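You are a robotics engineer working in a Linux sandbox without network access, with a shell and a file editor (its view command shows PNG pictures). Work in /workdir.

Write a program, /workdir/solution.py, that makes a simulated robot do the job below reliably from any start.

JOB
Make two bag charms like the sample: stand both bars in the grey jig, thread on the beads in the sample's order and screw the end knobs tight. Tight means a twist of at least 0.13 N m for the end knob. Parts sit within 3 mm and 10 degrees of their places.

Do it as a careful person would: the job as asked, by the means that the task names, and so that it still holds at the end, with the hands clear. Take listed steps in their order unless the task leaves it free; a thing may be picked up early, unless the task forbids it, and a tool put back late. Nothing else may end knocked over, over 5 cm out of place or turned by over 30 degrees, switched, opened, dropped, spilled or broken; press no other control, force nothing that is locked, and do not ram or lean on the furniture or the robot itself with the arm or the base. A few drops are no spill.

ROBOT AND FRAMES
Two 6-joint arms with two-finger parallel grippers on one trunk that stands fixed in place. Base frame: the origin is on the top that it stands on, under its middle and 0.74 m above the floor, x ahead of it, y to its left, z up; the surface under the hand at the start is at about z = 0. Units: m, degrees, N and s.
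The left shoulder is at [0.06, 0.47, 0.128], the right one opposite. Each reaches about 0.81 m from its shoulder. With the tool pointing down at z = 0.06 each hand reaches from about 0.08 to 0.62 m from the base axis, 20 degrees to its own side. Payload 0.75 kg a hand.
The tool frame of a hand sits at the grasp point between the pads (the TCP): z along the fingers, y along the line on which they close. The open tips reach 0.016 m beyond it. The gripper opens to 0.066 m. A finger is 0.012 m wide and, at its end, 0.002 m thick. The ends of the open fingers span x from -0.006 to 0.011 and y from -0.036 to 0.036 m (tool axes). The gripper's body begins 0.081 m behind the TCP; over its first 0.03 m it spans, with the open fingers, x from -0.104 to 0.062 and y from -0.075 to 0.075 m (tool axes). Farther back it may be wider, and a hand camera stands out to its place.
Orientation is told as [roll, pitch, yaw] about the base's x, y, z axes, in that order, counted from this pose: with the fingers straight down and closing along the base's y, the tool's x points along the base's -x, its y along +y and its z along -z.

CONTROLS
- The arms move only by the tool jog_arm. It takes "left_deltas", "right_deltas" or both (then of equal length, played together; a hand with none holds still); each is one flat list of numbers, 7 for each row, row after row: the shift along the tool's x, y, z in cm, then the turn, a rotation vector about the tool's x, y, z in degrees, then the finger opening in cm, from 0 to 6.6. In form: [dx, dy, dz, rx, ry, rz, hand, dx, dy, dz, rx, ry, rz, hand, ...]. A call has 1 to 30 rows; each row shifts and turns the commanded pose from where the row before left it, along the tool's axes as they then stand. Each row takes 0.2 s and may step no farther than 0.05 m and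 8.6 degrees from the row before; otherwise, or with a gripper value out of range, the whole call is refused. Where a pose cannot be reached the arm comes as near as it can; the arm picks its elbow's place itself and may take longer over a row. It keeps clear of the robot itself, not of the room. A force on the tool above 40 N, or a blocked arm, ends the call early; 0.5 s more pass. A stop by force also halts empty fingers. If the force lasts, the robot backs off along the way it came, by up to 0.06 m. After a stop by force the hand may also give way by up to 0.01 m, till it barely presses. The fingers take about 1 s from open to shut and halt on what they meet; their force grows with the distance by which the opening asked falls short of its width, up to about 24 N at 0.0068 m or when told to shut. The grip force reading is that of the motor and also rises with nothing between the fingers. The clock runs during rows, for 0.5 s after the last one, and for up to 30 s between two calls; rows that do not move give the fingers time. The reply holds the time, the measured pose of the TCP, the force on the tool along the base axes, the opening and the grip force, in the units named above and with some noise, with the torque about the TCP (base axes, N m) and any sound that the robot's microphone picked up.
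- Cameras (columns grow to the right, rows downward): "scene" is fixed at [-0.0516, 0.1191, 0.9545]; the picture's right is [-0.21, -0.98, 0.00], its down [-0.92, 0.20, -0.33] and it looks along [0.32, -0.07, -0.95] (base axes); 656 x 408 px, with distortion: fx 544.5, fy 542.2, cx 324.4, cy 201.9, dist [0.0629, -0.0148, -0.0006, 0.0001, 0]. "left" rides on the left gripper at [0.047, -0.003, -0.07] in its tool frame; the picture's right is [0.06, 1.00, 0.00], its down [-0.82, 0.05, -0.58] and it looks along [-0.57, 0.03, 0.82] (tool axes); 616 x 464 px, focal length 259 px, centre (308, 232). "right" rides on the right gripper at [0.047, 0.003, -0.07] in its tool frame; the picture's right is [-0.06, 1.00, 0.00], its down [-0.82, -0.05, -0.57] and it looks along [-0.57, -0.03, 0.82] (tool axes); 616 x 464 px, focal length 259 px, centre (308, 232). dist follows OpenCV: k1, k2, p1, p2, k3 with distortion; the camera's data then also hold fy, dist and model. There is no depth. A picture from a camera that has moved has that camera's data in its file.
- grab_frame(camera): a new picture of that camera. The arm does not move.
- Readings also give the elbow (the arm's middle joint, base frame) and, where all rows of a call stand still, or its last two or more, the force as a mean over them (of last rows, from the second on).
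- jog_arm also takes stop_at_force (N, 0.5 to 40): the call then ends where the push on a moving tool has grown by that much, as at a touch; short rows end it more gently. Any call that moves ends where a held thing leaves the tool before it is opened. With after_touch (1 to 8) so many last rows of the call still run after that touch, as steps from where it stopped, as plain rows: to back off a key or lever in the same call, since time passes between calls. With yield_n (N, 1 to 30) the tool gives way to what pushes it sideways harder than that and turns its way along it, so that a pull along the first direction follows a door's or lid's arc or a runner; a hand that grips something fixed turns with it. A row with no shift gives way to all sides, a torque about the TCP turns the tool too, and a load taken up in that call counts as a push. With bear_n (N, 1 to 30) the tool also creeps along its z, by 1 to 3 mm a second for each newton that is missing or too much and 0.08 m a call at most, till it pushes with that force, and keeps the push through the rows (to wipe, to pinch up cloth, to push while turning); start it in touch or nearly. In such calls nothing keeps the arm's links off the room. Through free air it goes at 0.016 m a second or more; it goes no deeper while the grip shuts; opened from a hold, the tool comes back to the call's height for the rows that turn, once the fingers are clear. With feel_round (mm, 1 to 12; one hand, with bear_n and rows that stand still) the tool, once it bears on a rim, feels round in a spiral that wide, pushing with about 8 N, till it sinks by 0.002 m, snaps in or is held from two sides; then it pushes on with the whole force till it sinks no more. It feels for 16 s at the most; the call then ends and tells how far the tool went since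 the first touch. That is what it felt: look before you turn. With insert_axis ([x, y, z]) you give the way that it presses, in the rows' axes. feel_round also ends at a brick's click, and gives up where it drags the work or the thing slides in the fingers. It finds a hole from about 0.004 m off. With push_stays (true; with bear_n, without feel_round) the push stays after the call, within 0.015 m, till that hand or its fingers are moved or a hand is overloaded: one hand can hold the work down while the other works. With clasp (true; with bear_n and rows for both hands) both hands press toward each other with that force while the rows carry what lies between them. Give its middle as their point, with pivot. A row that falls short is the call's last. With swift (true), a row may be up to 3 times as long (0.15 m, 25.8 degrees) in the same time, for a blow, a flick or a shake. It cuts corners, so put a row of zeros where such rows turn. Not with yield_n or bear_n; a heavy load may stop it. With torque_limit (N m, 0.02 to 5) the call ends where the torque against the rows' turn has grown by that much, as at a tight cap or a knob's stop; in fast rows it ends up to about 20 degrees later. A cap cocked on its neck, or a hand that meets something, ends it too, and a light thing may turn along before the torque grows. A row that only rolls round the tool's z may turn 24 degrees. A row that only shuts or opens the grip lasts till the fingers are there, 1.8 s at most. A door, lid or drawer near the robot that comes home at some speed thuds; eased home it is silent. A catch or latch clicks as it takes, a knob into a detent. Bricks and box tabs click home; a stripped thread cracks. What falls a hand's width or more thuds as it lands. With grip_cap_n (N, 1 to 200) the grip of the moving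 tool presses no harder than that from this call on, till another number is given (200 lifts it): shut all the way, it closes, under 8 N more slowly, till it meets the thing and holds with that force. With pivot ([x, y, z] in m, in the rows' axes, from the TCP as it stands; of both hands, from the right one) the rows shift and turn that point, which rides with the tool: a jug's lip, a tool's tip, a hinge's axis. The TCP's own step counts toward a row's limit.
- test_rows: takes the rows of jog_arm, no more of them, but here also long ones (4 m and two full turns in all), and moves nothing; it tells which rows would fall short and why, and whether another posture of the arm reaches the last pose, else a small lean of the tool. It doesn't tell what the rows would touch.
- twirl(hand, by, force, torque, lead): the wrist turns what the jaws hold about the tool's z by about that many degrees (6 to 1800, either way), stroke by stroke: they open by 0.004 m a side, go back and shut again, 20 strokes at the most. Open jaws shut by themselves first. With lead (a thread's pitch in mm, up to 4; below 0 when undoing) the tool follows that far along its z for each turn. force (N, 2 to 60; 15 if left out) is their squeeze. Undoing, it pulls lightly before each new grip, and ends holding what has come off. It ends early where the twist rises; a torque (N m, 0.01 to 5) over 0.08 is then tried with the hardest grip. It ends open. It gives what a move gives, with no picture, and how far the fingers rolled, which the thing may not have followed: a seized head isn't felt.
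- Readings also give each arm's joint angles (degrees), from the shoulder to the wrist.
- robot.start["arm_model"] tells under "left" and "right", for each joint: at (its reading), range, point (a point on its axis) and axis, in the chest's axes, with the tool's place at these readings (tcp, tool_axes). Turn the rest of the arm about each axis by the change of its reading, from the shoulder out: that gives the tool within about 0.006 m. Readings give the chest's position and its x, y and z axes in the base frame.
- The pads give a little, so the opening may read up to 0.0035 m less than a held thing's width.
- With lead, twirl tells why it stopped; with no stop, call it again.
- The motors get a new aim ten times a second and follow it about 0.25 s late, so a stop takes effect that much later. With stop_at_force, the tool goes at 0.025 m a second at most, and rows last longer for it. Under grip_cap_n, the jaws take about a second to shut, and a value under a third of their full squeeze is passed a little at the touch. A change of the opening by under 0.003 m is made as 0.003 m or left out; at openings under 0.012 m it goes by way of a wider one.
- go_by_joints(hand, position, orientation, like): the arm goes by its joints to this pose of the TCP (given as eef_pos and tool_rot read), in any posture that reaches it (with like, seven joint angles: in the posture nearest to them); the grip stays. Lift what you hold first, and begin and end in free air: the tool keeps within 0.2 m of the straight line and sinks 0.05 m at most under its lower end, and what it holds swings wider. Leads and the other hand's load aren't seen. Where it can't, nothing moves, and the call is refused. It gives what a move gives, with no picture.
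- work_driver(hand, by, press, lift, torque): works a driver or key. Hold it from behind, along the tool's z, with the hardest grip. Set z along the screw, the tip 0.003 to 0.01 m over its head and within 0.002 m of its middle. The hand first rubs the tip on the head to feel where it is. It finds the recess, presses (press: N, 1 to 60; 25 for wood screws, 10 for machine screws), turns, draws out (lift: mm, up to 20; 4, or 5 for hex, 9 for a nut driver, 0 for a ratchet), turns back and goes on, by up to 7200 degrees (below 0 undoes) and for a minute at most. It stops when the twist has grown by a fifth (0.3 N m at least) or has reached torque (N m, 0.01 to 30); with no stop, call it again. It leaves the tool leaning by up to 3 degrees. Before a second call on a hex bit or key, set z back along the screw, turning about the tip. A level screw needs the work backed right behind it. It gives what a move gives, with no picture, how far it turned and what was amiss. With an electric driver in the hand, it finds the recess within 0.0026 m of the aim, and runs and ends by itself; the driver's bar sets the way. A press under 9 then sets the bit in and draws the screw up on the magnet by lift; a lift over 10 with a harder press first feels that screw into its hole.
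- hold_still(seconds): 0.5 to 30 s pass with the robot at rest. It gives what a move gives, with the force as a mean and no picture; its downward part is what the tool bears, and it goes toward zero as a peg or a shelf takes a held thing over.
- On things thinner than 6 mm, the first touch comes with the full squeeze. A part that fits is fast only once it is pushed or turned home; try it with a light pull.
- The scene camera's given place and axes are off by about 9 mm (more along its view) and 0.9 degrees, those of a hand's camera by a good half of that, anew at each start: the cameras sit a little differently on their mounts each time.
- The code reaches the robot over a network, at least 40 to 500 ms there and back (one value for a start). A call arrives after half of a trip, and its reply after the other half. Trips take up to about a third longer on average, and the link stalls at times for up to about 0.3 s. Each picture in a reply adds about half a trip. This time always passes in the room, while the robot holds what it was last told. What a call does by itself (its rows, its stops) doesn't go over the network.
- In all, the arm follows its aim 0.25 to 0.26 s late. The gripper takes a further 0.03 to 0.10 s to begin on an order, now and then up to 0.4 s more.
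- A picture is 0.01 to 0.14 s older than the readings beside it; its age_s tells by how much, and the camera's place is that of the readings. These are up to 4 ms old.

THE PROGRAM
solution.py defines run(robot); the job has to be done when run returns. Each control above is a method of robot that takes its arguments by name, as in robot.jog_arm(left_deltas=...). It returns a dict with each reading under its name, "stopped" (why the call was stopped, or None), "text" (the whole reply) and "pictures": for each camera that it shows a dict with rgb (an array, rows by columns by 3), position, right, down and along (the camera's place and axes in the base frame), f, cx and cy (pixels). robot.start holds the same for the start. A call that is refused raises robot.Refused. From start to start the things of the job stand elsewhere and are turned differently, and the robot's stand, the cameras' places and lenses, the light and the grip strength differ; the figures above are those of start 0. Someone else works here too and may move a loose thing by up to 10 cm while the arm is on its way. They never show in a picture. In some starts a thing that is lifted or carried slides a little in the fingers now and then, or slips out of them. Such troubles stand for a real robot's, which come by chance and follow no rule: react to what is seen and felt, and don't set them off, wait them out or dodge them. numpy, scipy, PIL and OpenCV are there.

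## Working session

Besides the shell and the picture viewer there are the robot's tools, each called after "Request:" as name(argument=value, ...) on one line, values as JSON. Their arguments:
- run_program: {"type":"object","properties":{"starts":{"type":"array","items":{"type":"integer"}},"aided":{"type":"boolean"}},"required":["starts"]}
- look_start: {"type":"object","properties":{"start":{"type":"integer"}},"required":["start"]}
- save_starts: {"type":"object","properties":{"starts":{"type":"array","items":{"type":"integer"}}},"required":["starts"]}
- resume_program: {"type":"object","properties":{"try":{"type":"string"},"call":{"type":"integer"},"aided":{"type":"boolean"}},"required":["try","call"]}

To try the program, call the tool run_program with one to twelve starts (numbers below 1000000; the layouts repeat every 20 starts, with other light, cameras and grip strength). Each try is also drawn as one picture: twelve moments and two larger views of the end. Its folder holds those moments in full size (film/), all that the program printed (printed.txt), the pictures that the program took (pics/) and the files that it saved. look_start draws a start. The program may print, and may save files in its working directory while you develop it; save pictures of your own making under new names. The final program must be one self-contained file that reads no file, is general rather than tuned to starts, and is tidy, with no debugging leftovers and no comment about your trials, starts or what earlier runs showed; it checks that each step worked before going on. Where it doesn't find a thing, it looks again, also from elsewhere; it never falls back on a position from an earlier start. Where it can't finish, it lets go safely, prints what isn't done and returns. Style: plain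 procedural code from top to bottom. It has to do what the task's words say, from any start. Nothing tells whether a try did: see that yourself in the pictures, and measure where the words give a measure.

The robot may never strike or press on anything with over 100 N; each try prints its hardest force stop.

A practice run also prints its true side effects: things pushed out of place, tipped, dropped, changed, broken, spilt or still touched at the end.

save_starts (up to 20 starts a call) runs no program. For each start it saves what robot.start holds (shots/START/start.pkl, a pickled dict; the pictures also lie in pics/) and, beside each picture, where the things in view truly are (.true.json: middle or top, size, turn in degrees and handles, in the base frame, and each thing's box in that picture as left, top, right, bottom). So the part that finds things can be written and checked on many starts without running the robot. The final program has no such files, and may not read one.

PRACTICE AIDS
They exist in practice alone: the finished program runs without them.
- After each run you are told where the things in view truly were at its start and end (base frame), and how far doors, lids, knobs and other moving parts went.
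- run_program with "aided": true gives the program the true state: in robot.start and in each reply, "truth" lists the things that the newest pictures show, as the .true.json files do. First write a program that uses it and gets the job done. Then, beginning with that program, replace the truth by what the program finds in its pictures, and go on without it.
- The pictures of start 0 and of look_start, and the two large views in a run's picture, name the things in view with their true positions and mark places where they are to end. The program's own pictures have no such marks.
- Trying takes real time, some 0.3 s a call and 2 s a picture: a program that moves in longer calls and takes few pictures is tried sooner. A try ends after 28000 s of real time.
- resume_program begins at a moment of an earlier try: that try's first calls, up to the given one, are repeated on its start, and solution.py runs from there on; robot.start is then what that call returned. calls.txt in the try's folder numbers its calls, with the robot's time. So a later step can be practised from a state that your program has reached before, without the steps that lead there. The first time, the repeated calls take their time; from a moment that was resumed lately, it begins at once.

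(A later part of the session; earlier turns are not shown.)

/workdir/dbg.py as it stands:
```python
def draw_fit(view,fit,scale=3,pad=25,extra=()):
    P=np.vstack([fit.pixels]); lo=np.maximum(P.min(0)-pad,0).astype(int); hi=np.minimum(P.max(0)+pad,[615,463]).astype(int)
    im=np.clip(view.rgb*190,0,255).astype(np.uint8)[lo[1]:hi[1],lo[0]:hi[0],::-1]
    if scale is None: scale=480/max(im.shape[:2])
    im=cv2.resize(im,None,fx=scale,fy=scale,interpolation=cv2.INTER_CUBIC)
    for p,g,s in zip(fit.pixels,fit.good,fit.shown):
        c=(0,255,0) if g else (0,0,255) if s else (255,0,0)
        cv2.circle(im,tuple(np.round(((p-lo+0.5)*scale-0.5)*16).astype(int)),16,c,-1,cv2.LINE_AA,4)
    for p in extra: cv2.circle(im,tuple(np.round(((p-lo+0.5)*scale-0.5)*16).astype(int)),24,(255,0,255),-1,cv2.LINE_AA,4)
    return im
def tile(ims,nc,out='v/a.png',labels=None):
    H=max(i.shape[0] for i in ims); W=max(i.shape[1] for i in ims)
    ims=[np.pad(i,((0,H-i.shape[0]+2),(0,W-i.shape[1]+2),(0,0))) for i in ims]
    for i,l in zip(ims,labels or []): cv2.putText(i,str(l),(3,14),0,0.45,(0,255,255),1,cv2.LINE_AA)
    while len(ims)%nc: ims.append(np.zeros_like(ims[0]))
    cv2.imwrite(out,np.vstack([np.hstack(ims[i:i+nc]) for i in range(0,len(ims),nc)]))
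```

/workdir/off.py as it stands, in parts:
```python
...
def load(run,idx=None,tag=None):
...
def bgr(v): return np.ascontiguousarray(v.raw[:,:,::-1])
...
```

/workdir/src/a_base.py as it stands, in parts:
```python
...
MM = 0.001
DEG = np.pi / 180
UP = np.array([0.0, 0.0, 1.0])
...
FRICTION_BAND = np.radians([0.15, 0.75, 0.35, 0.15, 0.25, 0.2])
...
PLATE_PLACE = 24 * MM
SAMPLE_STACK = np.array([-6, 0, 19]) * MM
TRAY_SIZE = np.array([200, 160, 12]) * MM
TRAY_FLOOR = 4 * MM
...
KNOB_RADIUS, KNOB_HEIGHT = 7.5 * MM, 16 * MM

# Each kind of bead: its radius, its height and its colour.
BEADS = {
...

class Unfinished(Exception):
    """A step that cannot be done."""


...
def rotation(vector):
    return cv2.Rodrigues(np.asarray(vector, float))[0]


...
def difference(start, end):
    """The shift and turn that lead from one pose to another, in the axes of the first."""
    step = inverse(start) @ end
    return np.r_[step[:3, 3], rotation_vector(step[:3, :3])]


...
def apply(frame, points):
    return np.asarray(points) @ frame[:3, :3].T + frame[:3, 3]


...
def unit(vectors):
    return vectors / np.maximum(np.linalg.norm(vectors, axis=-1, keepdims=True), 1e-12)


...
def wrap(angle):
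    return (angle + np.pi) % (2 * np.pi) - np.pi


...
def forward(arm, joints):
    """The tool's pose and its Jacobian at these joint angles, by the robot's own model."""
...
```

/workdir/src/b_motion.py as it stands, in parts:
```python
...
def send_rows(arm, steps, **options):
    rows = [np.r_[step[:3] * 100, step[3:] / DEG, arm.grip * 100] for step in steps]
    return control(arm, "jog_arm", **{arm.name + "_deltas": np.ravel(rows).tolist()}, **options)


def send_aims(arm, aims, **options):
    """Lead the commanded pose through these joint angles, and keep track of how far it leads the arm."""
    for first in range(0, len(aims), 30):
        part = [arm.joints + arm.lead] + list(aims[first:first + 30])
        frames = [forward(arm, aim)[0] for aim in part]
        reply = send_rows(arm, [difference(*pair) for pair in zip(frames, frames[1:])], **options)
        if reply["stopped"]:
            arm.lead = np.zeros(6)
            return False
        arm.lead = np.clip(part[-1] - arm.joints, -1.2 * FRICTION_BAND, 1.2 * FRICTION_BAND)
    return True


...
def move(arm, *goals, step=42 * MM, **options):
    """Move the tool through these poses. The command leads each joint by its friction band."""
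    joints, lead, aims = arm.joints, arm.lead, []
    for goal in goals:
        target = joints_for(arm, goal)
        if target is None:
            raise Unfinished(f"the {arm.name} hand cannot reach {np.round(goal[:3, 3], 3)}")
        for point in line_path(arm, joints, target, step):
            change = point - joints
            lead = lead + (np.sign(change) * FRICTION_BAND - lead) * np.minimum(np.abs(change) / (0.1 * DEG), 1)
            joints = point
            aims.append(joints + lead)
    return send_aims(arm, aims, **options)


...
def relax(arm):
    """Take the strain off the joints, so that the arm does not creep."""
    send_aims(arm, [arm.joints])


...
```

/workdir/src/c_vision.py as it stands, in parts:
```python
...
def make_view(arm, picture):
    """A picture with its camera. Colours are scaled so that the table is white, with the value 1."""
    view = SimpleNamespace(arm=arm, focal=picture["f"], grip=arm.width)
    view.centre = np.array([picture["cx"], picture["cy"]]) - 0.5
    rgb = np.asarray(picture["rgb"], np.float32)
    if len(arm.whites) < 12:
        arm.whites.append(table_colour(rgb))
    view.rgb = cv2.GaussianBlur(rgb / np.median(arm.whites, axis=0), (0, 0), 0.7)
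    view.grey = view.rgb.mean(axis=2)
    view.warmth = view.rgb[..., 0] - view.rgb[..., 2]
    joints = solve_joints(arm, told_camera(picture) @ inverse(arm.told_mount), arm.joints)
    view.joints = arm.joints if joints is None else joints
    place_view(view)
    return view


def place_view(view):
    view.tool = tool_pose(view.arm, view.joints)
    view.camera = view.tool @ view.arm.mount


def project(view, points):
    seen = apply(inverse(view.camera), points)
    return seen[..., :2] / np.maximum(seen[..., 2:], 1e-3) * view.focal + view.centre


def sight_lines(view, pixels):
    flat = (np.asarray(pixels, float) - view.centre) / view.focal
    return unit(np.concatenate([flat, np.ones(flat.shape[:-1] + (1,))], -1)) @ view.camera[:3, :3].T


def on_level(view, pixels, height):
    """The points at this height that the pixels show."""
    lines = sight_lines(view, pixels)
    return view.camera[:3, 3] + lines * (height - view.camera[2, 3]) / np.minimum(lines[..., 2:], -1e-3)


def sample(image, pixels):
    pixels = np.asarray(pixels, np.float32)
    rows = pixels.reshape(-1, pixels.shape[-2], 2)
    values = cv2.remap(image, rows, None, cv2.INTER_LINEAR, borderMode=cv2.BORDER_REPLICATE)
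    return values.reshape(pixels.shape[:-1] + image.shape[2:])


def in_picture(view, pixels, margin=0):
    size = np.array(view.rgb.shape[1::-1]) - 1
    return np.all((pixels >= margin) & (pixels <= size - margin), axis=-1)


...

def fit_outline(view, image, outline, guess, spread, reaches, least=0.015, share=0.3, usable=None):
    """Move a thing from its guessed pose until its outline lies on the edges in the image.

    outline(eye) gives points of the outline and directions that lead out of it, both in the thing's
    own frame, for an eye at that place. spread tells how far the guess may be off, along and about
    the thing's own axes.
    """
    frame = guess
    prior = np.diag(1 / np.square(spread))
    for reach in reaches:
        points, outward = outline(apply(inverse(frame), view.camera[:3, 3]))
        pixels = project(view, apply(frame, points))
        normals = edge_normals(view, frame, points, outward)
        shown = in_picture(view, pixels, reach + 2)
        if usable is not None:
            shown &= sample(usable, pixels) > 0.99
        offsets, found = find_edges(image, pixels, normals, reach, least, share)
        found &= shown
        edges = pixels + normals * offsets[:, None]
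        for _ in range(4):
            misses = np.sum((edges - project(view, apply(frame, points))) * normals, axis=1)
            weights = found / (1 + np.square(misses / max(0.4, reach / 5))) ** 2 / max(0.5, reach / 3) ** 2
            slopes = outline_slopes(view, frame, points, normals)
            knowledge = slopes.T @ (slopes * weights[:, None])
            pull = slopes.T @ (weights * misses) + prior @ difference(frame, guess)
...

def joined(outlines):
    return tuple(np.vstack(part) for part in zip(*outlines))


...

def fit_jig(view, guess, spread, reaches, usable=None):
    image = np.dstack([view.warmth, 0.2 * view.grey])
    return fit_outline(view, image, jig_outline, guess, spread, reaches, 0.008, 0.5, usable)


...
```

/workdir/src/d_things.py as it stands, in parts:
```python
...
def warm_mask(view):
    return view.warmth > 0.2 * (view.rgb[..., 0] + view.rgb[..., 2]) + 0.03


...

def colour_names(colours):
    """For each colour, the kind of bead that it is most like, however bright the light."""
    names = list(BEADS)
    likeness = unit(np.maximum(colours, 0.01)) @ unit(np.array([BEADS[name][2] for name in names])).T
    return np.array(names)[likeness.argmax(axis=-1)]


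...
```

Request:
run_program(starts=[0,3], aided=true)

```text
start 0: the program ran to its end; ended at 143 s after 103 calls; force stops 0; side effects: none; picture: runs/010_start0/film.png
truly, at the start (base frame, m): beading jig middle [0.217, -0.044, 0.012], turned 161.0 degrees; charm bar middle [0.18, -0.156, 0.055], turned -86.0 degrees; teal bead middle [0.38, 0.209, 0.011], turned 89.0 degrees; white bead middle [0.379, 0.123, 0.009], turned 89.0 degrees; pink bead middle [0.288, 0.21, 0.012], turned 89.0 degrees; yellow bead middle [0.287, 0.124, 0.009], turned 89.0 degrees; blue bead middle [0.288, 0.167, 0.011], turned 89.0 degrees; charm bar middle [0.184, -0.206, 0.055], turned -86.0 degrees; teal bead middle [0.335, 0.253, 0.011], turned 89.0 degrees; white bead middle [0.334, 0.167, 0.009], turned 89.0 degrees; pink bead middle [0.333, 0.124, 0.012], turned 89.0 degrees; yellow bead middle [0.289, 0.253, 0.009], turned 89.0 degrees; blue bead middle [0.38, 0.166, 0.011], turned 89.0 degrees; end knob middle [0.334, -0.214, 0.008], turned 105.0 degrees; end knob middle [0.401, -0.242, 0.008], turned 149.0 degrees; red bead middle [0.334, 0.21, 0.012], turned 89.0 degrees
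truly, at the end (base frame, m): beading jig middle [0.217, -0.044, 0.012], turned 161.0 degrees; charm bar middle [0.184, -0.033, 0.057], turned 161.0 degrees; teal bead middle [0.38, 0.209, 0.011], turned 89.0 degrees; white bead middle [0.379, 0.123, 0.009], turned 89.0 degrees; pink bead middle [0.288, 0.21, 0.012], turned 89.0 degrees; yellow bead middle [0.287, 0.124, 0.009], turned 89.0 degrees; blue bead middle [0.288, 0.167, 0.011], turned 89.0 degrees; charm bar middle [0.25, -0.055, 0.057], turned 161.0 degrees; teal bead middle [0.335, 0.253, 0.011], turned 89.0 degrees; white bead middle [0.334, 0.167, 0.009], turned 89.0 degrees; pink bead middle [0.333, 0.124, 0.012], turned 89.0 degrees; yellow bead middle [0.289, 0.253, 0.009], turned 89.0 degrees; blue bead middle [0.38, 0.166, 0.011], turned 89.0 degrees; end knob middle [0.334, -0.214, 0.008], turned 105.0 degrees; end knob middle [0.401, -0.242, 0.008], turned 149.0 degrees; rack side middle [0.312, -0.455, 0.085], turned -90.0 degrees
z) [0.78 0.49 1.09] rot [ 0.02 -0.16  0.19] F [ 0.5  0.2 -8. ] w 2.6 lead [ 0.17 -0.63 -0.42  0.09  0.3  -0.24]
[81 110s v26] up miss(tool xyz) [-0.04  0.71 -0.5 ] rot [-0.04 -0.19 -0.03] F [ 0.   0.5 -7.1] w 2.6 lead [ 0.09 -0.57 -0.42 -0.18  0.3  -0.15]
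[82 111s v26] up miss(tool xyz) [0.02 0.15 0.49] rot [-0.01 -0.16  0.11] F [-0.7  1.1 -7.2] w 2.6 lead [-0.06 -0.67 -0.42 -0.18  0.3  -0.06]
[84 117s v27] over miss(tool xyz) [-1.31  2.54 -0.24] rot [ 0.45 -0.29  0.15] F [0.7 3.1 4.1] w 2.6 lead [ 0.18 -0.08  0.42  0.11 -0.3   0.09]
[85 118s v27] down miss(tool xyz) [ 1.14 -0.04  5.15] rot [ 0.84 -0.24 -0.02] F [0.7 2.5 4.9] w 2.6 lead [-0.07 -0.09  0.42  0.18 -0.3  -0.24]
[86 118s v28] jig 0.547945205479452 [ 0.54  0.09 -0.13  0.02 -0.15  0.2 ]
[87 120s v28] down miss(tool xyz) [ 2.   -0.43  6.43] rot [ 0.92 -0.   -0.53] F [-0.6  2.4  4.2] w 2.6 lead [-0.18 -0.22  0.42  0.1  -0.3   0.11]
[88 120s v29] jig 0.3698630136986301 [ 0.67  0.01  0.81  0.01 -0.16  0.15]
[89 121s v29] in 24 miss(tool xyz) [ 0.19 -0.9   6.39] rot [0.63 0.09 0.2 ] F [ 3.  13.1  0. ] w 2.6 lead [-0.13 -0.9   0.16 -0.15  0.01  0.08]
[90 122s v29] in 21 miss(tool xyz) [-0.58 -0.56  4.4 ] rot [ 0.12 -0.13 -0.1 ] F [ 5.7 15.3 -1.3] w 2.6 lead [-0.05 -0.9  -0.1  -0.02  0.3  -0.13]
[91 123s v29] in 19 miss(tool xyz) [-0.67 -0.83  2.1 ] rot [ 0.22 -0.12 -0.1 ] F [ 0.5 -0.8 -6.4] w 2.6 lead [ 0.02 -0.89 -0.42  0.18  0.3   0.17]
[93 124s v30] in 17 miss(tool xyz) [-0.72  0.36 -0.3 ] rot [-0.16 -0.13  0.4 ] F [ 1.3  4.1 -4.1] w 2.6 lead [ 0.09 -0.81 -0.42  0.18 -0.12 -0.23]
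[94 125s v30] in 15 miss(tool xyz) [ 0.    2.03 -2.03] rot [-0.68  0.16  0.11] F [ 2.3  4.7 11.3] w 2.6 lead [ 0.18  0.9   0.42  0.01  0.15 -0.19]
[95 126s v30] in 13 miss(tool xyz) [ 0.09  2.01 -4.04] rot [-0.78  0.16  0.11] F [ 1.2 -0.4 12.1] w 2.6 lead [ 0.18  0.9   0.42 -0.18  0.3  -0.14]
   [call 97 stopped: stopped in row 3 (right hand): it sank and bears again, or is held from two sides; the commanded pose is now the measured one]
[97 135s v31] time_s: 134.7
left_eef_pos: [0.3159, 0.4026, 0.2924]
left_tool_rot: [-0.4, -0.5, -0.1]
left_force: [0.3, -0.1, -0.7]
left_mean force: [0.18, 0.06, 0.0]
left_torque: [0.02, 0.03, 0.03]
left_grip_width: 0.066
left_grip_force: 0.1
left_joint angles: [14.5, -17.1, 0.0, 95.6, 0.3, 101.0, 14.4]
left_elbow: [0.0299, 0.4779, 0.4319]
rig
[97 135s v31] felt miss(tool xyz) [-0.49  0.16 -0.94] rot [ 0.5  -0.15 -0.62] F [-0.01  0.36  7.36] w 2.6 lead [0. 0. 0. 0. 0. 0.]
[103 143s v34] end

start 3: the program ran to its end; ended at 121 s after 107 calls; force stops 0; side effects: none; picture: runs/010_start3/film.png
truly, at the start (base frame, m): beading jig middle [0.248, -0.03, 0.012], turned -56.0 degrees; charm bar middle [0.226, -0.153, 0.055], turned -96.0 degrees; teal bead middle [0.279, 0.228, 0.011], turned 88.0 degrees; white bead middle [0.277, 0.142, 0.009], turned 88.0 degrees; pink bead middle [0.187, 0.23, 0.012], turned 88.0 degrees; yellow bead middle [0.185, 0.144, 0.009], turned 88.0 degrees; blue bead middle [0.186, 0.187, 0.011], turned 88.0 degrees; charm bar middle [0.221, -0.203, 0.055], turned -96.0 degrees; teal bead middle [0.234, 0.272, 0.011], turned 88.0 degrees; white bead middle [0.232, 0.186, 0.009], turned 88.0 degrees; pink bead middle [0.231, 0.143, 0.012], turned 88.0 degrees; yellow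 bead middle [0.188, 0.273, 0.009], turned 88.0 degrees; blue bead middle [0.278, 0.185, 0.011], turned 88.0 degrees; end knob middle [0.368, -0.206, 0.008], turned 91.0 degrees; end knob middle [0.255, -0.311, 0.008], turned -125.0 degrees; sample charm middle [0.477, -0.057, 0.075], turned -87.0 degrees
truly, at the end (base frame, m): beading jig middle [0.248, -0.03, 0.012], turned -56.0 degrees; charm bar middle [0.268, -0.059, 0.057], turned -56.0 degrees; teal bead middle [0.279, 0.228, 0.011], turned 88.0 degrees; white bead middle [0.277, 0.142, 0.009], turned 88.0 degrees; pink bead middle [0.187, 0.23, 0.012], turned 88.0 degrees; yellow bead middle [0.185, 0.144, 0.009], turned 88.0 degrees; blue bead middle [0.186, 0.187, 0.011], turned 88.0 degrees; charm bar middle [0.229, -0.001, 0.057], turned -56.0 degrees; teal bead middle [0.234, 0.272, 0.011], turned 88.0 degrees; white bead middle [0.232, 0.186, 0.009], turned 88.0 degrees; pink bead middle [0.231, 0.143, 0.012], turned 88.0 degrees; yellow bead middle [0.188, 0.273, 0.009], turned 88.0 degrees; blue bead middle [0.278, 0.185, 0.011], turned 88.0 degrees; end knob middle [0.368, -0.206, 0.008], turned 91.0 degrees; end knob middle [0.255, -0.311, 0.008], turned -125.0 degrees; rack side middle [0.312, -0.455, 0.085], turned -90.0 degrees
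miss(tool xyz) [-0.2  -0.1  -0.73] rot [ 0.1  -0.08  0.08] F [ 0.4  1.1 -7.4] w 2.4 lead [-0.07 -0.66 -0.31 -0.07  0.23  0.04]
[84 91s v27] up miss(tool xyz) [ 0.51  0.05 -0.31] rot [ 0.07 -0.33 -0.09] F [ 0.   2.9 -6.7] w 2.4 lead [-0.09 -0.44 -0.42 -0.1   0.3   0.01]
[86 94s v28] over miss(tool xyz) [-0.22  1.13 -1.46] rot [-0.03  0.04 -0.26] F [-0.6 -1.6  2.7] w 2.4 lead [ 0.05  0.9   0.36 -0.02 -0.3  -0.04]
[87 94s v28] down miss(tool xyz) [-1.18  0.   -2.39] rot [ 0.19 -0.12 -0.01] F [0.1 1.4 4.9] w 2.4 lead [-0.11  0.9   0.42  0.02 -0.3   0.04]
[88 94s v29] jig 0.5273972602739726 [ 0.07  0.39  0.5   0.01 -0.    0.03]
[89 96s v29] down miss(tool xyz) [-0.36  0.39 -1.05] rot [ 0.12 -0.19 -0.05] F [0.  0.6 3.7] w 2.4 lead [-0.15  0.9   0.2  -0.08 -0.12 -0.11]
[90 96s v30] jig 0.4452054794520548 [-0.06  0.21  0.28  0.01 -0.09 -0.08]
[91 97s v30] in 24 miss(tool xyz) [-0.44 -0.07 -1.24] rot [ 0.22 -0.08 -0.03] F [0.2 1.3 4.5] w 2.4 lead [-0.18  0.9   0.31 -0.11 -0.16  0.05]
[92 98s v30] in 21 miss(tool xyz) [-0.45 -0.49 -0.75] rot [ 0.22 -0.08 -0.02] F [0.4 1.2 4. ] w 2.4 lead [-0.18  0.83  0.37  0.04 -0.12 -0.09]
[93 98s v30] in 19 miss(tool xyz) [-0.29 -0.65 -0.26] rot [ 0.13 -0.08 -0.01] F [-0.1  0.8  3.6] w 2.4 lead [-0.16  0.73  0.42  0.09 -0.17 -0.11]
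[95 99s v31] in 17 miss(tool xyz) [-0.38 -0.62 -0.06] rot [ 0.13 -0.07  0.  ] F [0.4 1.2 5.3] w 2.4 lead [-0.12  0.71  0.42  0.07 -0.14 -0.05]
[96 100s v31] in 15 miss(tool xyz) [-0.49 -0.95 -0.36] rot [ 0.13 -0.07  0.01] F [0.1 1.7 4.5] w 2.4 lead [-0.11  0.67  0.42  0.07 -0.23 -0.06]
[97 101s v31] in 13 miss(tool xyz) [-0.61 -1.29 -2.16] rot [ 0.33 -0.17 -0.09] F [ 3.   6.4 13. ] w 2.4 lead [-0.07  0.85  0.42  0.09 -0.24  0.02]
[98 102s v31] in 11 miss(tool xyz) [-0.69 -1.33 -4.15] rot [ 0.33 -0.16  0.21] F [-0.9 -0.6 11.4] w 2.4 lead [-0.04  0.9   0.42  0.13 -0.3  -0.05]
   [call 101 stopped: stopped in row 3 (right hand): it sank and bears again, or is held from two sides; the commanded pose is now the measured one]
[101 112s v33] time_s: 112.1
left_eef_pos: [0.3174, 0.4012, 0.2923]
left_tool_rot: [-0.4, -0.5, 0.0]
left_force: [0.8, 0.4, 0.6]
left_mean force: [0.24, -0.11, 0.05]
left_torque: [0.02, -0.02, 0.0]
left_grip_width: 0.0659
left_grip_force: 0.0
left_joint angles: [14.7, -16.7, 0.0, 95.3, 0.3, 100.9, 14.7]
left_elbow: [0.0319, 0.477, 0.4319]
righ
[101 112s v33] felt miss(tool xyz) [1.09 1.04 0.69] rot [ 0.76 -0.53  0.1 ] F [0.52 2.5  7.42] w 2.4 lead [0. 0. 0. 0. 0. 0.]
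[107 121s v36] end
```

```bash
cd /workdir; grep -hE "hover|settled|relaxed|shut| in (19|17|15|13|11|5|0) |felt|holder" runs/010_start3/printed.txt | cut -c1-120 | head -24; python off.py 010_start3 4 0.75 14-19 21-22 27-34
```

```text
[32 51s v14] hover miss(tool xyz) [-0.16 -0.4   2.17] rot [-0.03  0.26 -0.33] F [-1.   0.1  4.3] w 24.6 lead [ 0.15  0.4
[33 51s v15] holder 0.9583333333333334 [-0.59  0.13 -0.59 -0.01 -0.1  -0.05]
[39 56s v15] settled miss(tool xyz) [-0.19  0.41  0.01] rot [-0.01  0.16 -0.03] F [-0.5 -0.6 -6.5] w 24.6 lead [ 0.04 -0
[40 57s v15] relaxed miss(tool xyz) [-0.24  0.62 -0.07] rot [0.19 0.27 0.07] F [-2.  -3.8 -0.9] w 24.6 lead [-0.18  0.01
[42 58s v16] shut miss(tool xyz) [-0.08  1.3   0.01] rot [-0.01  0.26 -0.23] F [-2.3  -3.47 -0.37] w 2.4 lead [-0.18  0.
[56 69s v20] in 19 miss(tool xyz) [-0.05  0.87  4.79] rot [-0.29  0.24 -0.08] F [-1.9 -5.8  1.7] w 2.4 lead [ 0.08  0.02
[58 70s v21] in 17 miss(tool xyz) [-0.46  0.81  3.31] rot [-0.19  0.24 -0.07] F [ 3.8 10.5 -0.4] w 2.4 lead [-0.18 -0.9 
[59 71s v21] in 15 miss(tool xyz) [-0.56  0.61  1.6 ] rot [-0.18  0.14 -0.17] F [ 2.7 10.4  0.1] w 2.4 lead [-0.18 -0.9 
[60 72s v21] in 13 miss(tool xyz) [-0.72  0.72  0.4 ] rot [-0.08  0.05  0.04] F [ 3.8 12.1  1.1] w 2.4 lead [-0.18 -0.81
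[61 73s v21] in 11 miss(tool xyz) [-0.51  0.69  1.4 ] rot [ 0.12 -0.05 -0.04] F [-0.9  0.8  2.4] w 2.4 lead [-0.18  0.2 
[63 74s v22] in 5 miss(tool xyz) [0.02 0.84 4.56] rot [-0.37  0.15 -0.12] F [-1.6 -1.1  3.4] w 2.4 lead [-0.17  0.32  0.
[64 74s v22] in 0 miss(tool xyz) [-0.08  0.36  0.47] rot [-0.07 -0.04 -0.  ] F [ 3.4 12.6  3.2] w 2.4 lead [-0.17 -0.75 
[69 79s v24] hover miss(tool xyz) [-1.06  0.52  1.66] rot [-0.2  -0.64  0.1 ] F [0.9 2.9 4.1] w 24.6 lead [-0.01  0.84 -
[70 79s v25] holder 0.9868421052631579 [-0.06  0.95 -0.19  0.01  0.06 -0.67]
[76 84s v25] settled miss(tool xyz) [ 0.14  0.4  -0.45] rot [-0.21 -0.06  0.04] F [-3.5 -8.   2.3] w 24.6 lead [-0.08  0
[77 85s v25] relaxed miss(tool xyz) [ 0.03  0.31 -0.45] rot [-0.21 -0.05  0.14] F [ 2.2  3.8 -1.6] w 24.6 lead [ 0.01 -0
[79 86s v26] shut miss(tool xyz) [ 0.11  0.2  -0.55] rot [-0.21 -0.05  0.14] F [ 2.24  3.54 -0.55] w 2.4 lead [ 0.01 -0.
[93 98s v30] in 19 miss(tool xyz) [-0.29 -0.65 -0.26] rot [ 0.13 -0.08 -0.01] F [-0.1  0.8  3.6] w 2.4 lead [-0.16  0.73
[95 99s v31] in 17 miss(tool xyz) [-0.38 -0.62 -0.06] rot [ 0.13 -0.07  0.  ] F [0.4 1.2 5.3] w 2.4 lead [-0.12  0.71  0
[96 100s v31] in 15 miss(tool xyz) [-0.49 -0.95 -0.36] rot [ 0.13 -0.07  0.01] F [0.1 1.7 4.5] w 2.4 lead [-0.11  0.67  
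[97 101s v31] in 13 miss(tool xyz) [-0.61 -1.29 -2.16] rot [ 0.33 -0.17 -0.09] F [ 3.   6.4 13. ] w 2.4 lead [-0.07  0.8
[98 102s v31] in 11 miss(tool xyz) [-0.69 -1.33 -4.15] rot [ 0.33 -0.16  0.21] F [-0.9 -0.6 11.4] w 2.4 lead [-0.04  0.9
[101 112s v33] felt miss(tool xyz) [1.09 1.04 0.69] rot [ 0.76 -0.53  0.1 ] F [0.52 2.5  7.42] w 2.4 lead [0. 0. 0. 0. 0
```

View /workdir/v/a.png

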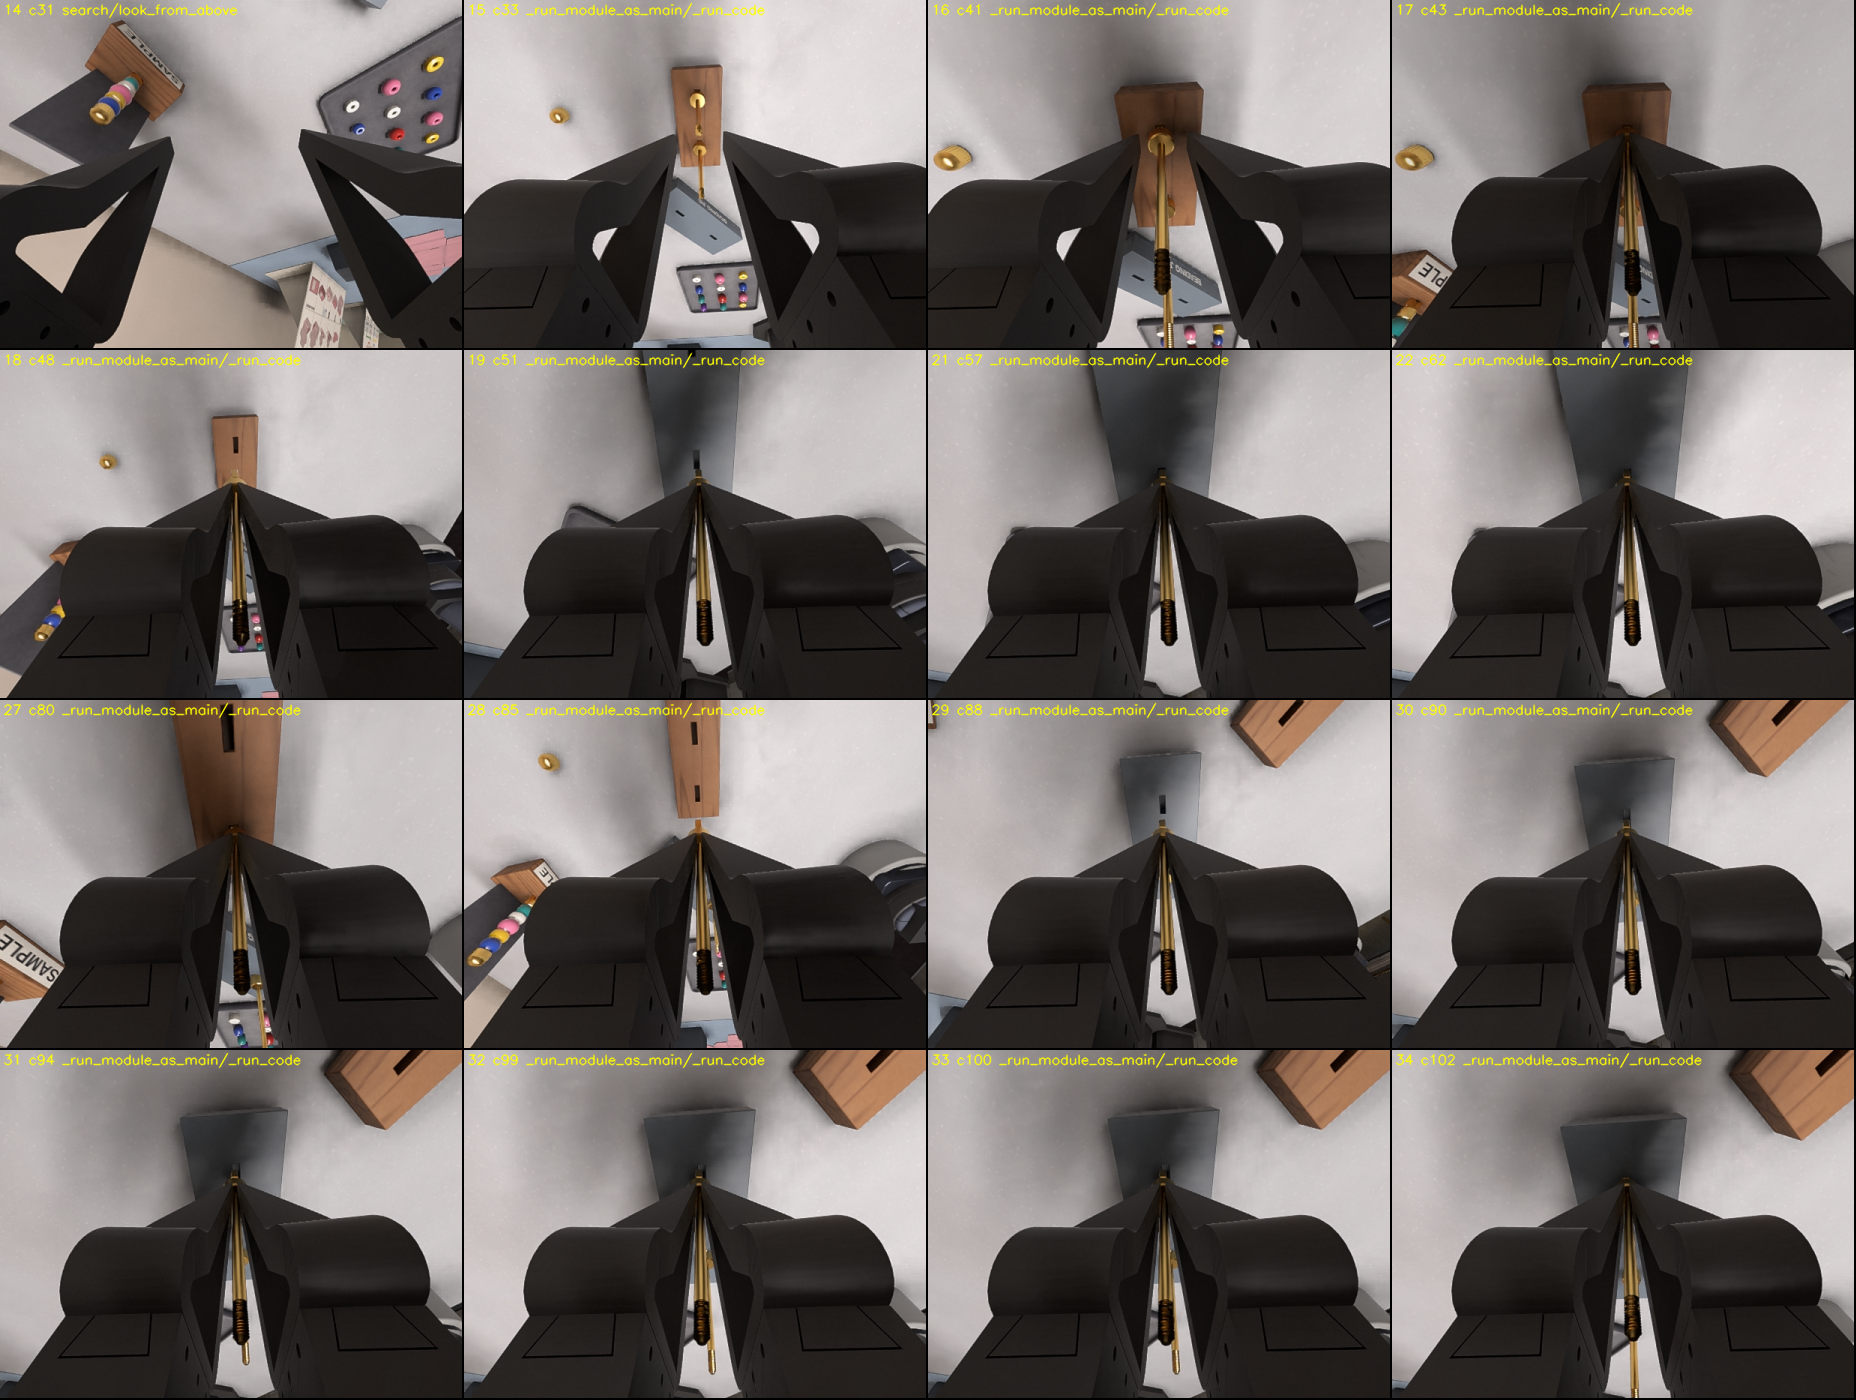

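```bash
cd /workdir; python - <<'E'
s=open('/workdir/src/a_base.py').read()
i=s.index('# Each kind of bead'); j=s.index('class Unfinished')
s=s[:i]+'''# Each kind of bead: its radius, its height, the radius of its flat ends and its hue.
BEADS = {
    "teal": (7.5 * MM, 14 * MM, 4.8 * MM, 175),
    "white": (8.5 * MM, 10 * MM, 7.3 * MM, None),
    "pink": (10 * MM, 16 * MM, 6 * MM, 338),
    "yellow": (8.5 * MM, 10 * MM, 7.3 * MM, 48),
    "blue": (8.5 * MM, 13 * MM, 5.5 * MM, 228),
    "red": (10 * MM, 16 * MM, 6 * MM, 1),
    "purple": (7.5 * MM, 14 * MM, 4.8 * MM, 272),
}


'''+s[j:]
s=s.replace("SAMPLE_STACK = np.array([-6, 0, 19])","SAMPLE_STACK = np.array([-5, 0, 19])")
open('/workdir/src/a_base.py','w').write(s)

s=open('/workdir/src/b_motion.py').read()
s=s.replace('''def send_aims(arm, aims, **options):
    """Lead the commanded pose through these joint angles, and keep track of how far it leads the arm."""
    for first in range(0, len(aims), 30):
        part = [arm.joints + arm.lead] + list(aims[first:first + 30])
        frames = [forward(arm, aim)[0] for aim in part]
        reply = send_rows(arm, [difference(*pair) for pair in zip(frames, frames[1:])], **options)
        if reply["stopped"]:
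            arm.lead = np.zeros(6)
            return False
        arm.lead = np.clip(part[-1] - arm.joints, -1.2 * FRICTION_BAND, 1.2 * FRICTION_BAND)
    return True
''','''def send_aims(arm, aims, last_lead, **options):
    """Take the commanded pose through these joint angles, and keep track of how far it leads the arm."""
    before = arm.joints
    frames = [forward(arm, aim)[0] for aim in [arm.joints + arm.lead] + aims]
    steps = [difference(*pair) for pair in zip(frames, frames[1:])]
    for first in range(0, len(steps), 30):
        if send_rows(arm, steps[first:first + 30], **options)["stopped"]:
            arm.lead = np.zeros(6)
            return False
    dragged = (arm.joints - before) * np.sign(last_lead) > 0.3 * DEG
    left_over = np.clip(aims[-1] - arm.joints, -1.2 * FRICTION_BAND, 1.2 * FRICTION_BAND)
    arm.lead = np.where(dragged & (np.abs(last_lead) > 0.9 * FRICTION_BAND), last_lead, left_over)
    return True
''')
s=s.replace("return send_aims(arm, aims, **options)","return send_aims(arm, aims, lead, **options)").replace("send_aims(arm, [arm.joints])","send_aims(arm, [arm.joints], np.zeros(6))")
open('/workdir/src/b_motion.py','w').write(s)

s=open('/workdir/src/c_vision.py').read()
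s=s.replace('''    place_view(view)
    return view
''','''    place_view(view)
    view.free = beside_fingers(view)
    return view


def beside_fingers(view):
    """A mask of the pixels that the fingers do not hide."""
    corners = np.array([[6, 0, 16], [6, 3, 16], [-6, 0, 16], [-6, 3, 16], [13, 3, -34], [14, 50, -34],
                        [-30, 5, -52], [0, 8, -75], [20, 60, -70]]) * MM + [0, view.grip / 2, 0]
    mask = np.ones(view.grey.shape, np.float32)
    for side in (-1, 1):
        pixels = project(view, apply(view.tool, corners * [1, side, 1]))
        cv2.fillConvexPoly(mask, cv2.convexHull(np.round(pixels).astype(np.int32)), 0)
    return cv2.erode(mask, np.ones((7, 7), np.uint8))
''',1)
s=s.replace("least=0.015, share=0.3, usable=None):","least, share, in_hand=False):")
s=s.replace('''        if usable is not None:
            shown &= sample(usable, pixels) > 0.99
''','''        if not in_hand:
            shown &= sample(view.free, pixels) > 0.99
''')
s=s.replace("def fit_jig(view, guess, spread, reaches, usable=None):","def fit_jig(view, guess, spread, reaches):").replace("0.008, 0.5, usable)","0.008, 0.5)")
s=s.replace('''def joined(outlines):''','''def round_outline(eye, profile, count=40):
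    """The outline of a turned body about the z axis; its profile lists radii and heights."""
    across = unit(np.cross(eye, [0, 1e-3, 1]))
    angles = (np.arange(count) + 0.5) * 2 * np.pi / count
    outward = np.outer(np.cos(angles), across) + np.outer(np.sin(angles), unit(np.cross(eye, across)))
    for _ in range(3):
        sideways = np.linalg.norm(outward[:, :2], axis=1, keepdims=True)
        radius, height = profile[np.argmax(np.c_[sideways, outward[:, 2]] @ profile.T, axis=1)].T
        points = np.c_[unit(outward[:, :2]) * radius[:, None], height]
        lines = unit(points - eye)
        outward = unit(outward - lines * np.sum(outward * lines, axis=1, keepdims=True))
    return points, outward


def joined(outlines):''')
open('/workdir/src/c_vision.py','w').write(s)

s=open('/workdir/src/d_things.py').read()
i=s.index('def colour_names')
s=s[:i]+'''# ---------------------------------------------------------------- beads and knobs

def hue_of(colours):
    red, green, blue = np.moveaxis(colours, -1, 0)
    return np.degrees(np.arctan2(np.sqrt(3) * (green - blue), 2 * red - green - blue))


def coloured(colours):
    return np.ptp(colours, axis=-1) > 0.25 * colours.max(axis=-1) + 0.04


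def colour_names(colours):
    """For each colour, the kind of bead that it is like, or an empty name."""
    names = [name for name in BEADS if name != "white"]
    misses = np.abs(wrap(np.radians(hue_of(colours)[..., None] - [BEADS[name][3] for name in names])))
    by_hue = np.where(misses.min(axis=-1) < 20 * DEG, np.array(names)[misses.argmin(axis=-1)], "")
    return np.where(coloured(colours), by_hue, np.where(colours.mean(axis=-1) > 0.5, "white", ""))


def read_stack(view, foot, count):
    """The kinds of so many beads that lie on one another from this point up, and how sure the least sure is."""
    found, sure = [], 1.0
    for _ in range(count):
        shares = {}
        for name, (radius, height, _, _) in BEADS.items():
            middle = foot + UP * height / 2
            facing = unit((view.camera[:3, 3] - middle) * [1, 1, 0])
            points = [middle + rotation(UP * turn) @ facing * 0.95 * radius + UP * rise * height
                      for turn in np.radians([-40, -20, 0, 20, 40]) for rise in (-0.15, 0, 0.15)]
            shares[name] = np.mean(colour_names(sample(view.rgb, project(view, points))) == name)
        found.append(max(shares, key=shares.get))
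        sure = min(sure, shares[found[-1]])
        foot = foot + UP * BEADS[found[-1]][1]
    return found, sure


def round_patches(view, mask, height):
    """The roundish patches of a mask that are about as large as a bead or a knob at this height."""
    found = []
    for contour in cv2.findContours(mask.astype(np.uint8), cv2.RETR_EXTERNAL, cv2.CHAIN_APPROX_NONE)[0]:
        hull = cv2.convexHull(contour)
        moments = cv2.moments(hull)
        if moments["m00"] < 25 or cv2.contourArea(contour) < 0.6 * moments["m00"]:
            continue
        pixel = np.array([moments["m10"], moments["m01"]]) / moments["m00"]
        place = on_level(view, pixel, height)
        distance = np.linalg.norm(place - view.camera[:3, 3])
        rim = sight_lines(view, hull[:, 0]) - sight_lines(view, pixel)
        radii = np.linalg.norm(rim, axis=1) * distance
        if distance < 0.5 and 5.5 * MM < radii.max() < 13.5 * MM and radii.min() > 0.45 * radii.max():
            inside = np.argwhere(cv2.fillConvexPoly(np.zeros(mask.shape, np.uint8), hull, 1))
            around = pixel + (hull[:, 0] - pixel) * 1.6
            found.append(SimpleNamespace(pixel=pixel, place=place, radius=radii.mean(),
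                                         colours=view.rgb[inside[:, 0], inside[:, 1]],
                                         around=np.median(sample(view.rgb, around), axis=0),
                                         whole=np.all(in_picture(view, hull[:, 0], 1))
                                         and sample(view.free, hull[:, 0]).min() > 0))
    return found


def beads_in(view):
    """The beads on the tray that the picture shows, each with its kind and its middle."""
    colourful = coloured(view.rgb)
    ground = cv2.resize(cv2.medianBlur(np.uint8(np.clip(view.grey[::4, ::4], 0, 1) * 255), 25), view.grey.shape[::-1])
    bright = (view.grey > ground / 255 * 1.6) & (view.grey > 0.45)
    found = []
    for patch in round_patches(view, colourful | bright, TRAY_FLOOR + 7 * MM):
        tinted = patch.colours[coloured(patch.colours)]
        name = str(colour_names(np.median(tinted, axis=0))) if len(tinted) > 0.2 * len(patch.colours) else "white"
        if name and patch.around.mean() < 0.6:
            place = on_level(view, patch.pixel, TRAY_FLOOR + BEADS[name][1] / 2)
            found.append(SimpleNamespace(kind=name, place=place, whole=patch.whole))
    return found


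def knobs_in(view):
    """The middles of the knobs on the table that the picture shows."""
    return [patch.place for patch in round_patches(view, warm_mask(view), KNOB_HEIGHT / 2)
            if patch.whole and 6.5 * MM < patch.radius < 10.5 * MM and patch.around.mean() > 0.45
            and 25 < hue_of(np.median(patch.colours, axis=0)) < 52 and not coloured(patch.around)]


def bead_profile(kind):
    radius, height, end, _ = BEADS[kind]
    if end > 0.8 * radius:
        return np.array([[end, -height / 2], [radius, 1.2 * MM - height / 2],
                         [radius, height / 2 - 1.2 * MM], [end, height / 2]])
    shares = np.linspace(-1, 1, 15)
    return np.c_[np.sqrt(radius ** 2 - (radius ** 2 - end ** 2) * shares ** 2), shares * height / 2]


def knob_profile():
    angles = np.linspace(0, np.pi / 2, 9)
    dome = np.c_[KNOB_RADIUS * np.cos(angles), 2 * MM + 6 * MM * np.sin(angles)]
    return np.vstack([[KNOB_RADIUS, -KNOB_HEIGHT / 2], dome])


def fit_round(view, profile, image, guess, spread, in_hand=False):
    spread = np.r_[spread, [0.01 * DEG] * 3]
    return fit_outline(view, image, lambda eye: round_outline(eye, profile), guess, spread, (6, 4, 2.5, 2),
                       0.02, 0.7, in_hand)
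'''
open('/workdir/src/d_things.py','w').write(s)
E
cat > t9.py <<'E'
from off import *
ims=[]
for run in ('009_start0','009_start12','009_start5','009_start18'):
    V=load(run); t=time.time(); out=[]
    for k,v in V.items():
        B=beads_in(v); K=knobs_in(v); out.append('%d:%s|%s'%(k,''.join(sorted(b.kind[0] if b.kind!='purple' else 'u' for b in B)),' '.join('%d,%d'%tuple(p[:2]/MM) for p in K)))
    print(run,'  '.join(out),time.time()-t)
V=load('010_start3',[14,15,17,31])
tile([(bgr(v)*(0.6+0.4*v.free[...,None])+(1-v.free[...,None])*[60,0,0]).astype(np.uint8) for v in V.values()],2)
E
python t9.py
```

```text
009_start0 0:bbpprttuwwyy|282,261 282,131  1:bpprttuwyy|283,259 283,129  2:y|283,132  3:bpwwy|  4:pwy|282,130  5:bpy|331,-211  6:bprtwyy|282,130 282,260  7:bptwy|283,131  8:bpty|398,-237 331,-210 283,129  9:bbbpprttuwwyy|399,-237 281,129 282,259  10:bbpprttuwwyy|283,129 283,259  11:w|399,-237  12:bptwwwwy|399,-237 331,-210  13:|399,-237 331,-210  14:y|280,131  15:ww|398,-240 330,-212  16:|331,-211  17:|  18:|331,-212  19:|330,-212 397,-240  20:t|330,-212 398,-240  21:pwy|284,126  22:bbbpprttwy|398,-240 330,-212  23:bbppyy|  24:bbpprwwyy|329,-213 286,256 285,127  25:w|398,-239 330,-212  26:bbpprttuwwyy|283,125  27:bbpprtttuwwwy|398,-240 330,-212  28:bbpprttuwwwyy| 1.2287256717681885
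009_start12 0:brttuwww|  1:bttuw|241,-168  2:bprttuwwyy|122,142  3:bbpprttuwwyy|124,144 241,-167  4:|197,-286 242,-167  5:pww|197,-285  6:|241,-168  7:pw|241,-167 197,-285  8:bptwwy|120,144  9:bpwwwy|122,144 241,-167  10:btww|241,-168 196,-286  11:|241,-168 196,-286  12:bpy|123,143 242,-167 197,-285  13:w|241,-167 196,-286  14:|241,-168 196,-286  15:bt|241,-167  16:|  17:bbprww|  18:y|  19:|195,-287 241,-169  20:y|196,-286 242,-168  21:|195,-287 241,-169  22:w|195,-285 241,-168  23:w|195,-286 242,-169  24:|195,-286 242,-169  25:|241,-168  26:|241,-168  27:|241,-168 195,-286  28:w|241,-169  29:t|241,-169 194,-286  30:bbpprtttuwwy|126,138  31:bpttwwy|  32:bw| 1.3261561393737793
009_start5 0:bbpprttuwwwyy|248,76 397,-187  1:bbpprtwy|249,78  2:bbpprttuwyy|  3:pty|250,79  4:bbpprtwwy|250,78  5:bbbpprtwwyy|249,77 397,-187  6:y|396,-189 250,77  7:bppwyy|398,-187 250,78  8:bbpprwwyy|398,-187 251,78 217,203  9:bbbpprttuwwyy|398,-186 249,77  10:bbpprttuwwyy|251,76 217,202  11:b|  12:bbpttyy|463,-53  13:pyy|464,-53 399,-187  14:bpprtwwyy|214,204 248,78  15:bpprwyy|214,202 248,76  16:tw|  17:bpyy|  18:|  19:|  20:|  21:tw|398,-182  22:tw|  23:bpwwy|  24:bbprtuwwy|  25:bbpprttuwwyy|248,76 213,202  26:bbbptyyy|213,203  27:bbpprttuwwyy|434,-147 212,201  28:bbbpprttuwwy|248,76  29:bbpprtwwwwy|245,74 1.3141028881072998
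009_start18 0:bpprttuwwy|198,294  1:|  2:t|177,-90  3:bpwwy|149,173 177,-90 43,-261  4:bbpwwy|151,174 176,-90  5:bbpprtttuwwy|150,173 176,-89  6:bbpwwyy|150,173  7:ptwy|  8:bbw|  9:y|176,-89  10:|175,-89  11:|176,-90 42,-261  12:bt|176,-89  13:|  14:bbpprttuww|  15:|175,-87  16:bbptwwy|  17:bbbpprttuwwyy|176,-87  18:t|176,-86  19:tw|37,-257 175,-88  20:|466,-92 176,-87  21:|  22:|  23:brttuww|  24:bpprttuwwy|  25:bbpprwwyy|  26:bbpprtttuwwy|154,171  27:bpttww|  28:btww| 1.1812329292297363
```

View /workdir/v/a.png

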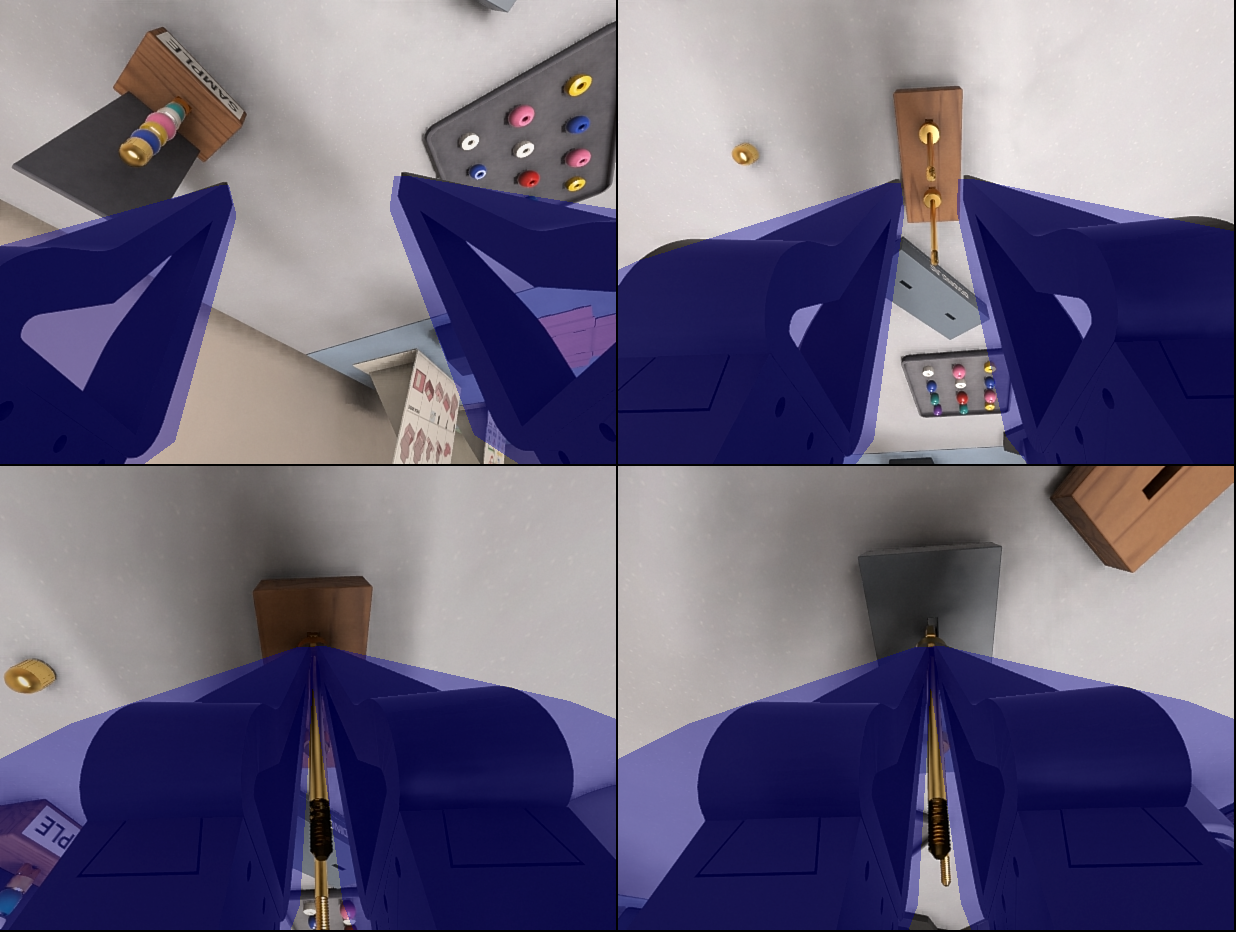

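```bash
cd /workdir; sed -i 's/\[\[6, 0, 16\], \[6, 3, 16\], \[-6, 0, 16\]/[[7.5, 0, 16], [7.5, 3, 16], [-6, 0, 16]/; s/\[14, 50, -34\]/[15, 50, -34]/' src/c_vision.py; cat > t9.py <<'E'
from off import *
for run in ('009_start0','009_start12','009_start5','009_start18','010_start3'):
    V=load(run); K=[];Y=[]
    for k,v in V.items():
        for p in round_patches(v,warm_mask(v),8*MM):
            c=p.colours[coloured(p.colours)]
            if len(c)<10 or not p.whole: continue
            h=hue_of(c); row=[np.median(h),np.percentile(h,80),np.median(c.max(1)),p.around.mean(),p.radius/MM]
            if 20<row[0]<70: (Y if p.place[1]>0.06 else K).append(row)
    for n,A in(('knob',K),('yellow',Y)):
        if A: print(run,n,len(A),np.min(A,0),np.median(A,0),np.max(A,0))
E
python t9.py
```

```text
009_start0 knob 25 [34.59 39.12  0.73  0.22  6.12] [38.84 39.97  0.8   0.96  7.09] [39.72 41.51  0.93  1.06 10.58]
009_start0 yellow 25 [44.74 45.81  0.9   0.41  8.41] [47.11 50.3   1.    0.48  9.09] [50.44 55.03  1.28  0.59  9.62]
009_start12 knob 45 [35.13 37.59  0.66  0.24  6.19] [38.03 39.53  0.8   0.95  7.17] [41.35 43.19  0.93  1.12 11.31]
009_start12 yellow 6 [44.66 46.36  0.91  0.44  8.95] [45.15 46.64  1.05  0.48  9.08] [46.15 47.75  1.17  0.53  9.23]
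009_start5 knob 20 [32.46 37.87  0.5   0.31  6.4 ] [37.95 39.28  0.79  0.74  7.58] [40.65 43.18  1.    1.   11.67]
009_start5 yellow 29 [44.08 45.72  0.88  0.36  7.79] [49.19 51.35  1.    0.49  9.03] [51.56 55.16  1.19  0.62  9.53]
009_start18 knob 32 [36.84 38.34  0.64  0.3   6.23] [38.82 40.    0.83  0.95  7.61] [42.6  44.85  1.03  1.15 12.3 ]
009_start18 yellow 9 [41.62 42.48  0.58  0.24  8.43] [44.16 45.22  0.99  0.48  8.9 ] [45.33 46.33  1.23  0.53  9.27]
010_start3 knob 17 [22.12 22.74  0.37  0.27  5.77] [39.05 40.69  0.8   0.87  7.77] [40.71 43.7   0.93  1.06 11.21]
010_start3 yellow 12 [45.78 49.94  0.77  0.46  7.99] [48.98 51.53  0.93  0.52  8.77] [50.84 53.59  1.05  0.59  9.43]
```

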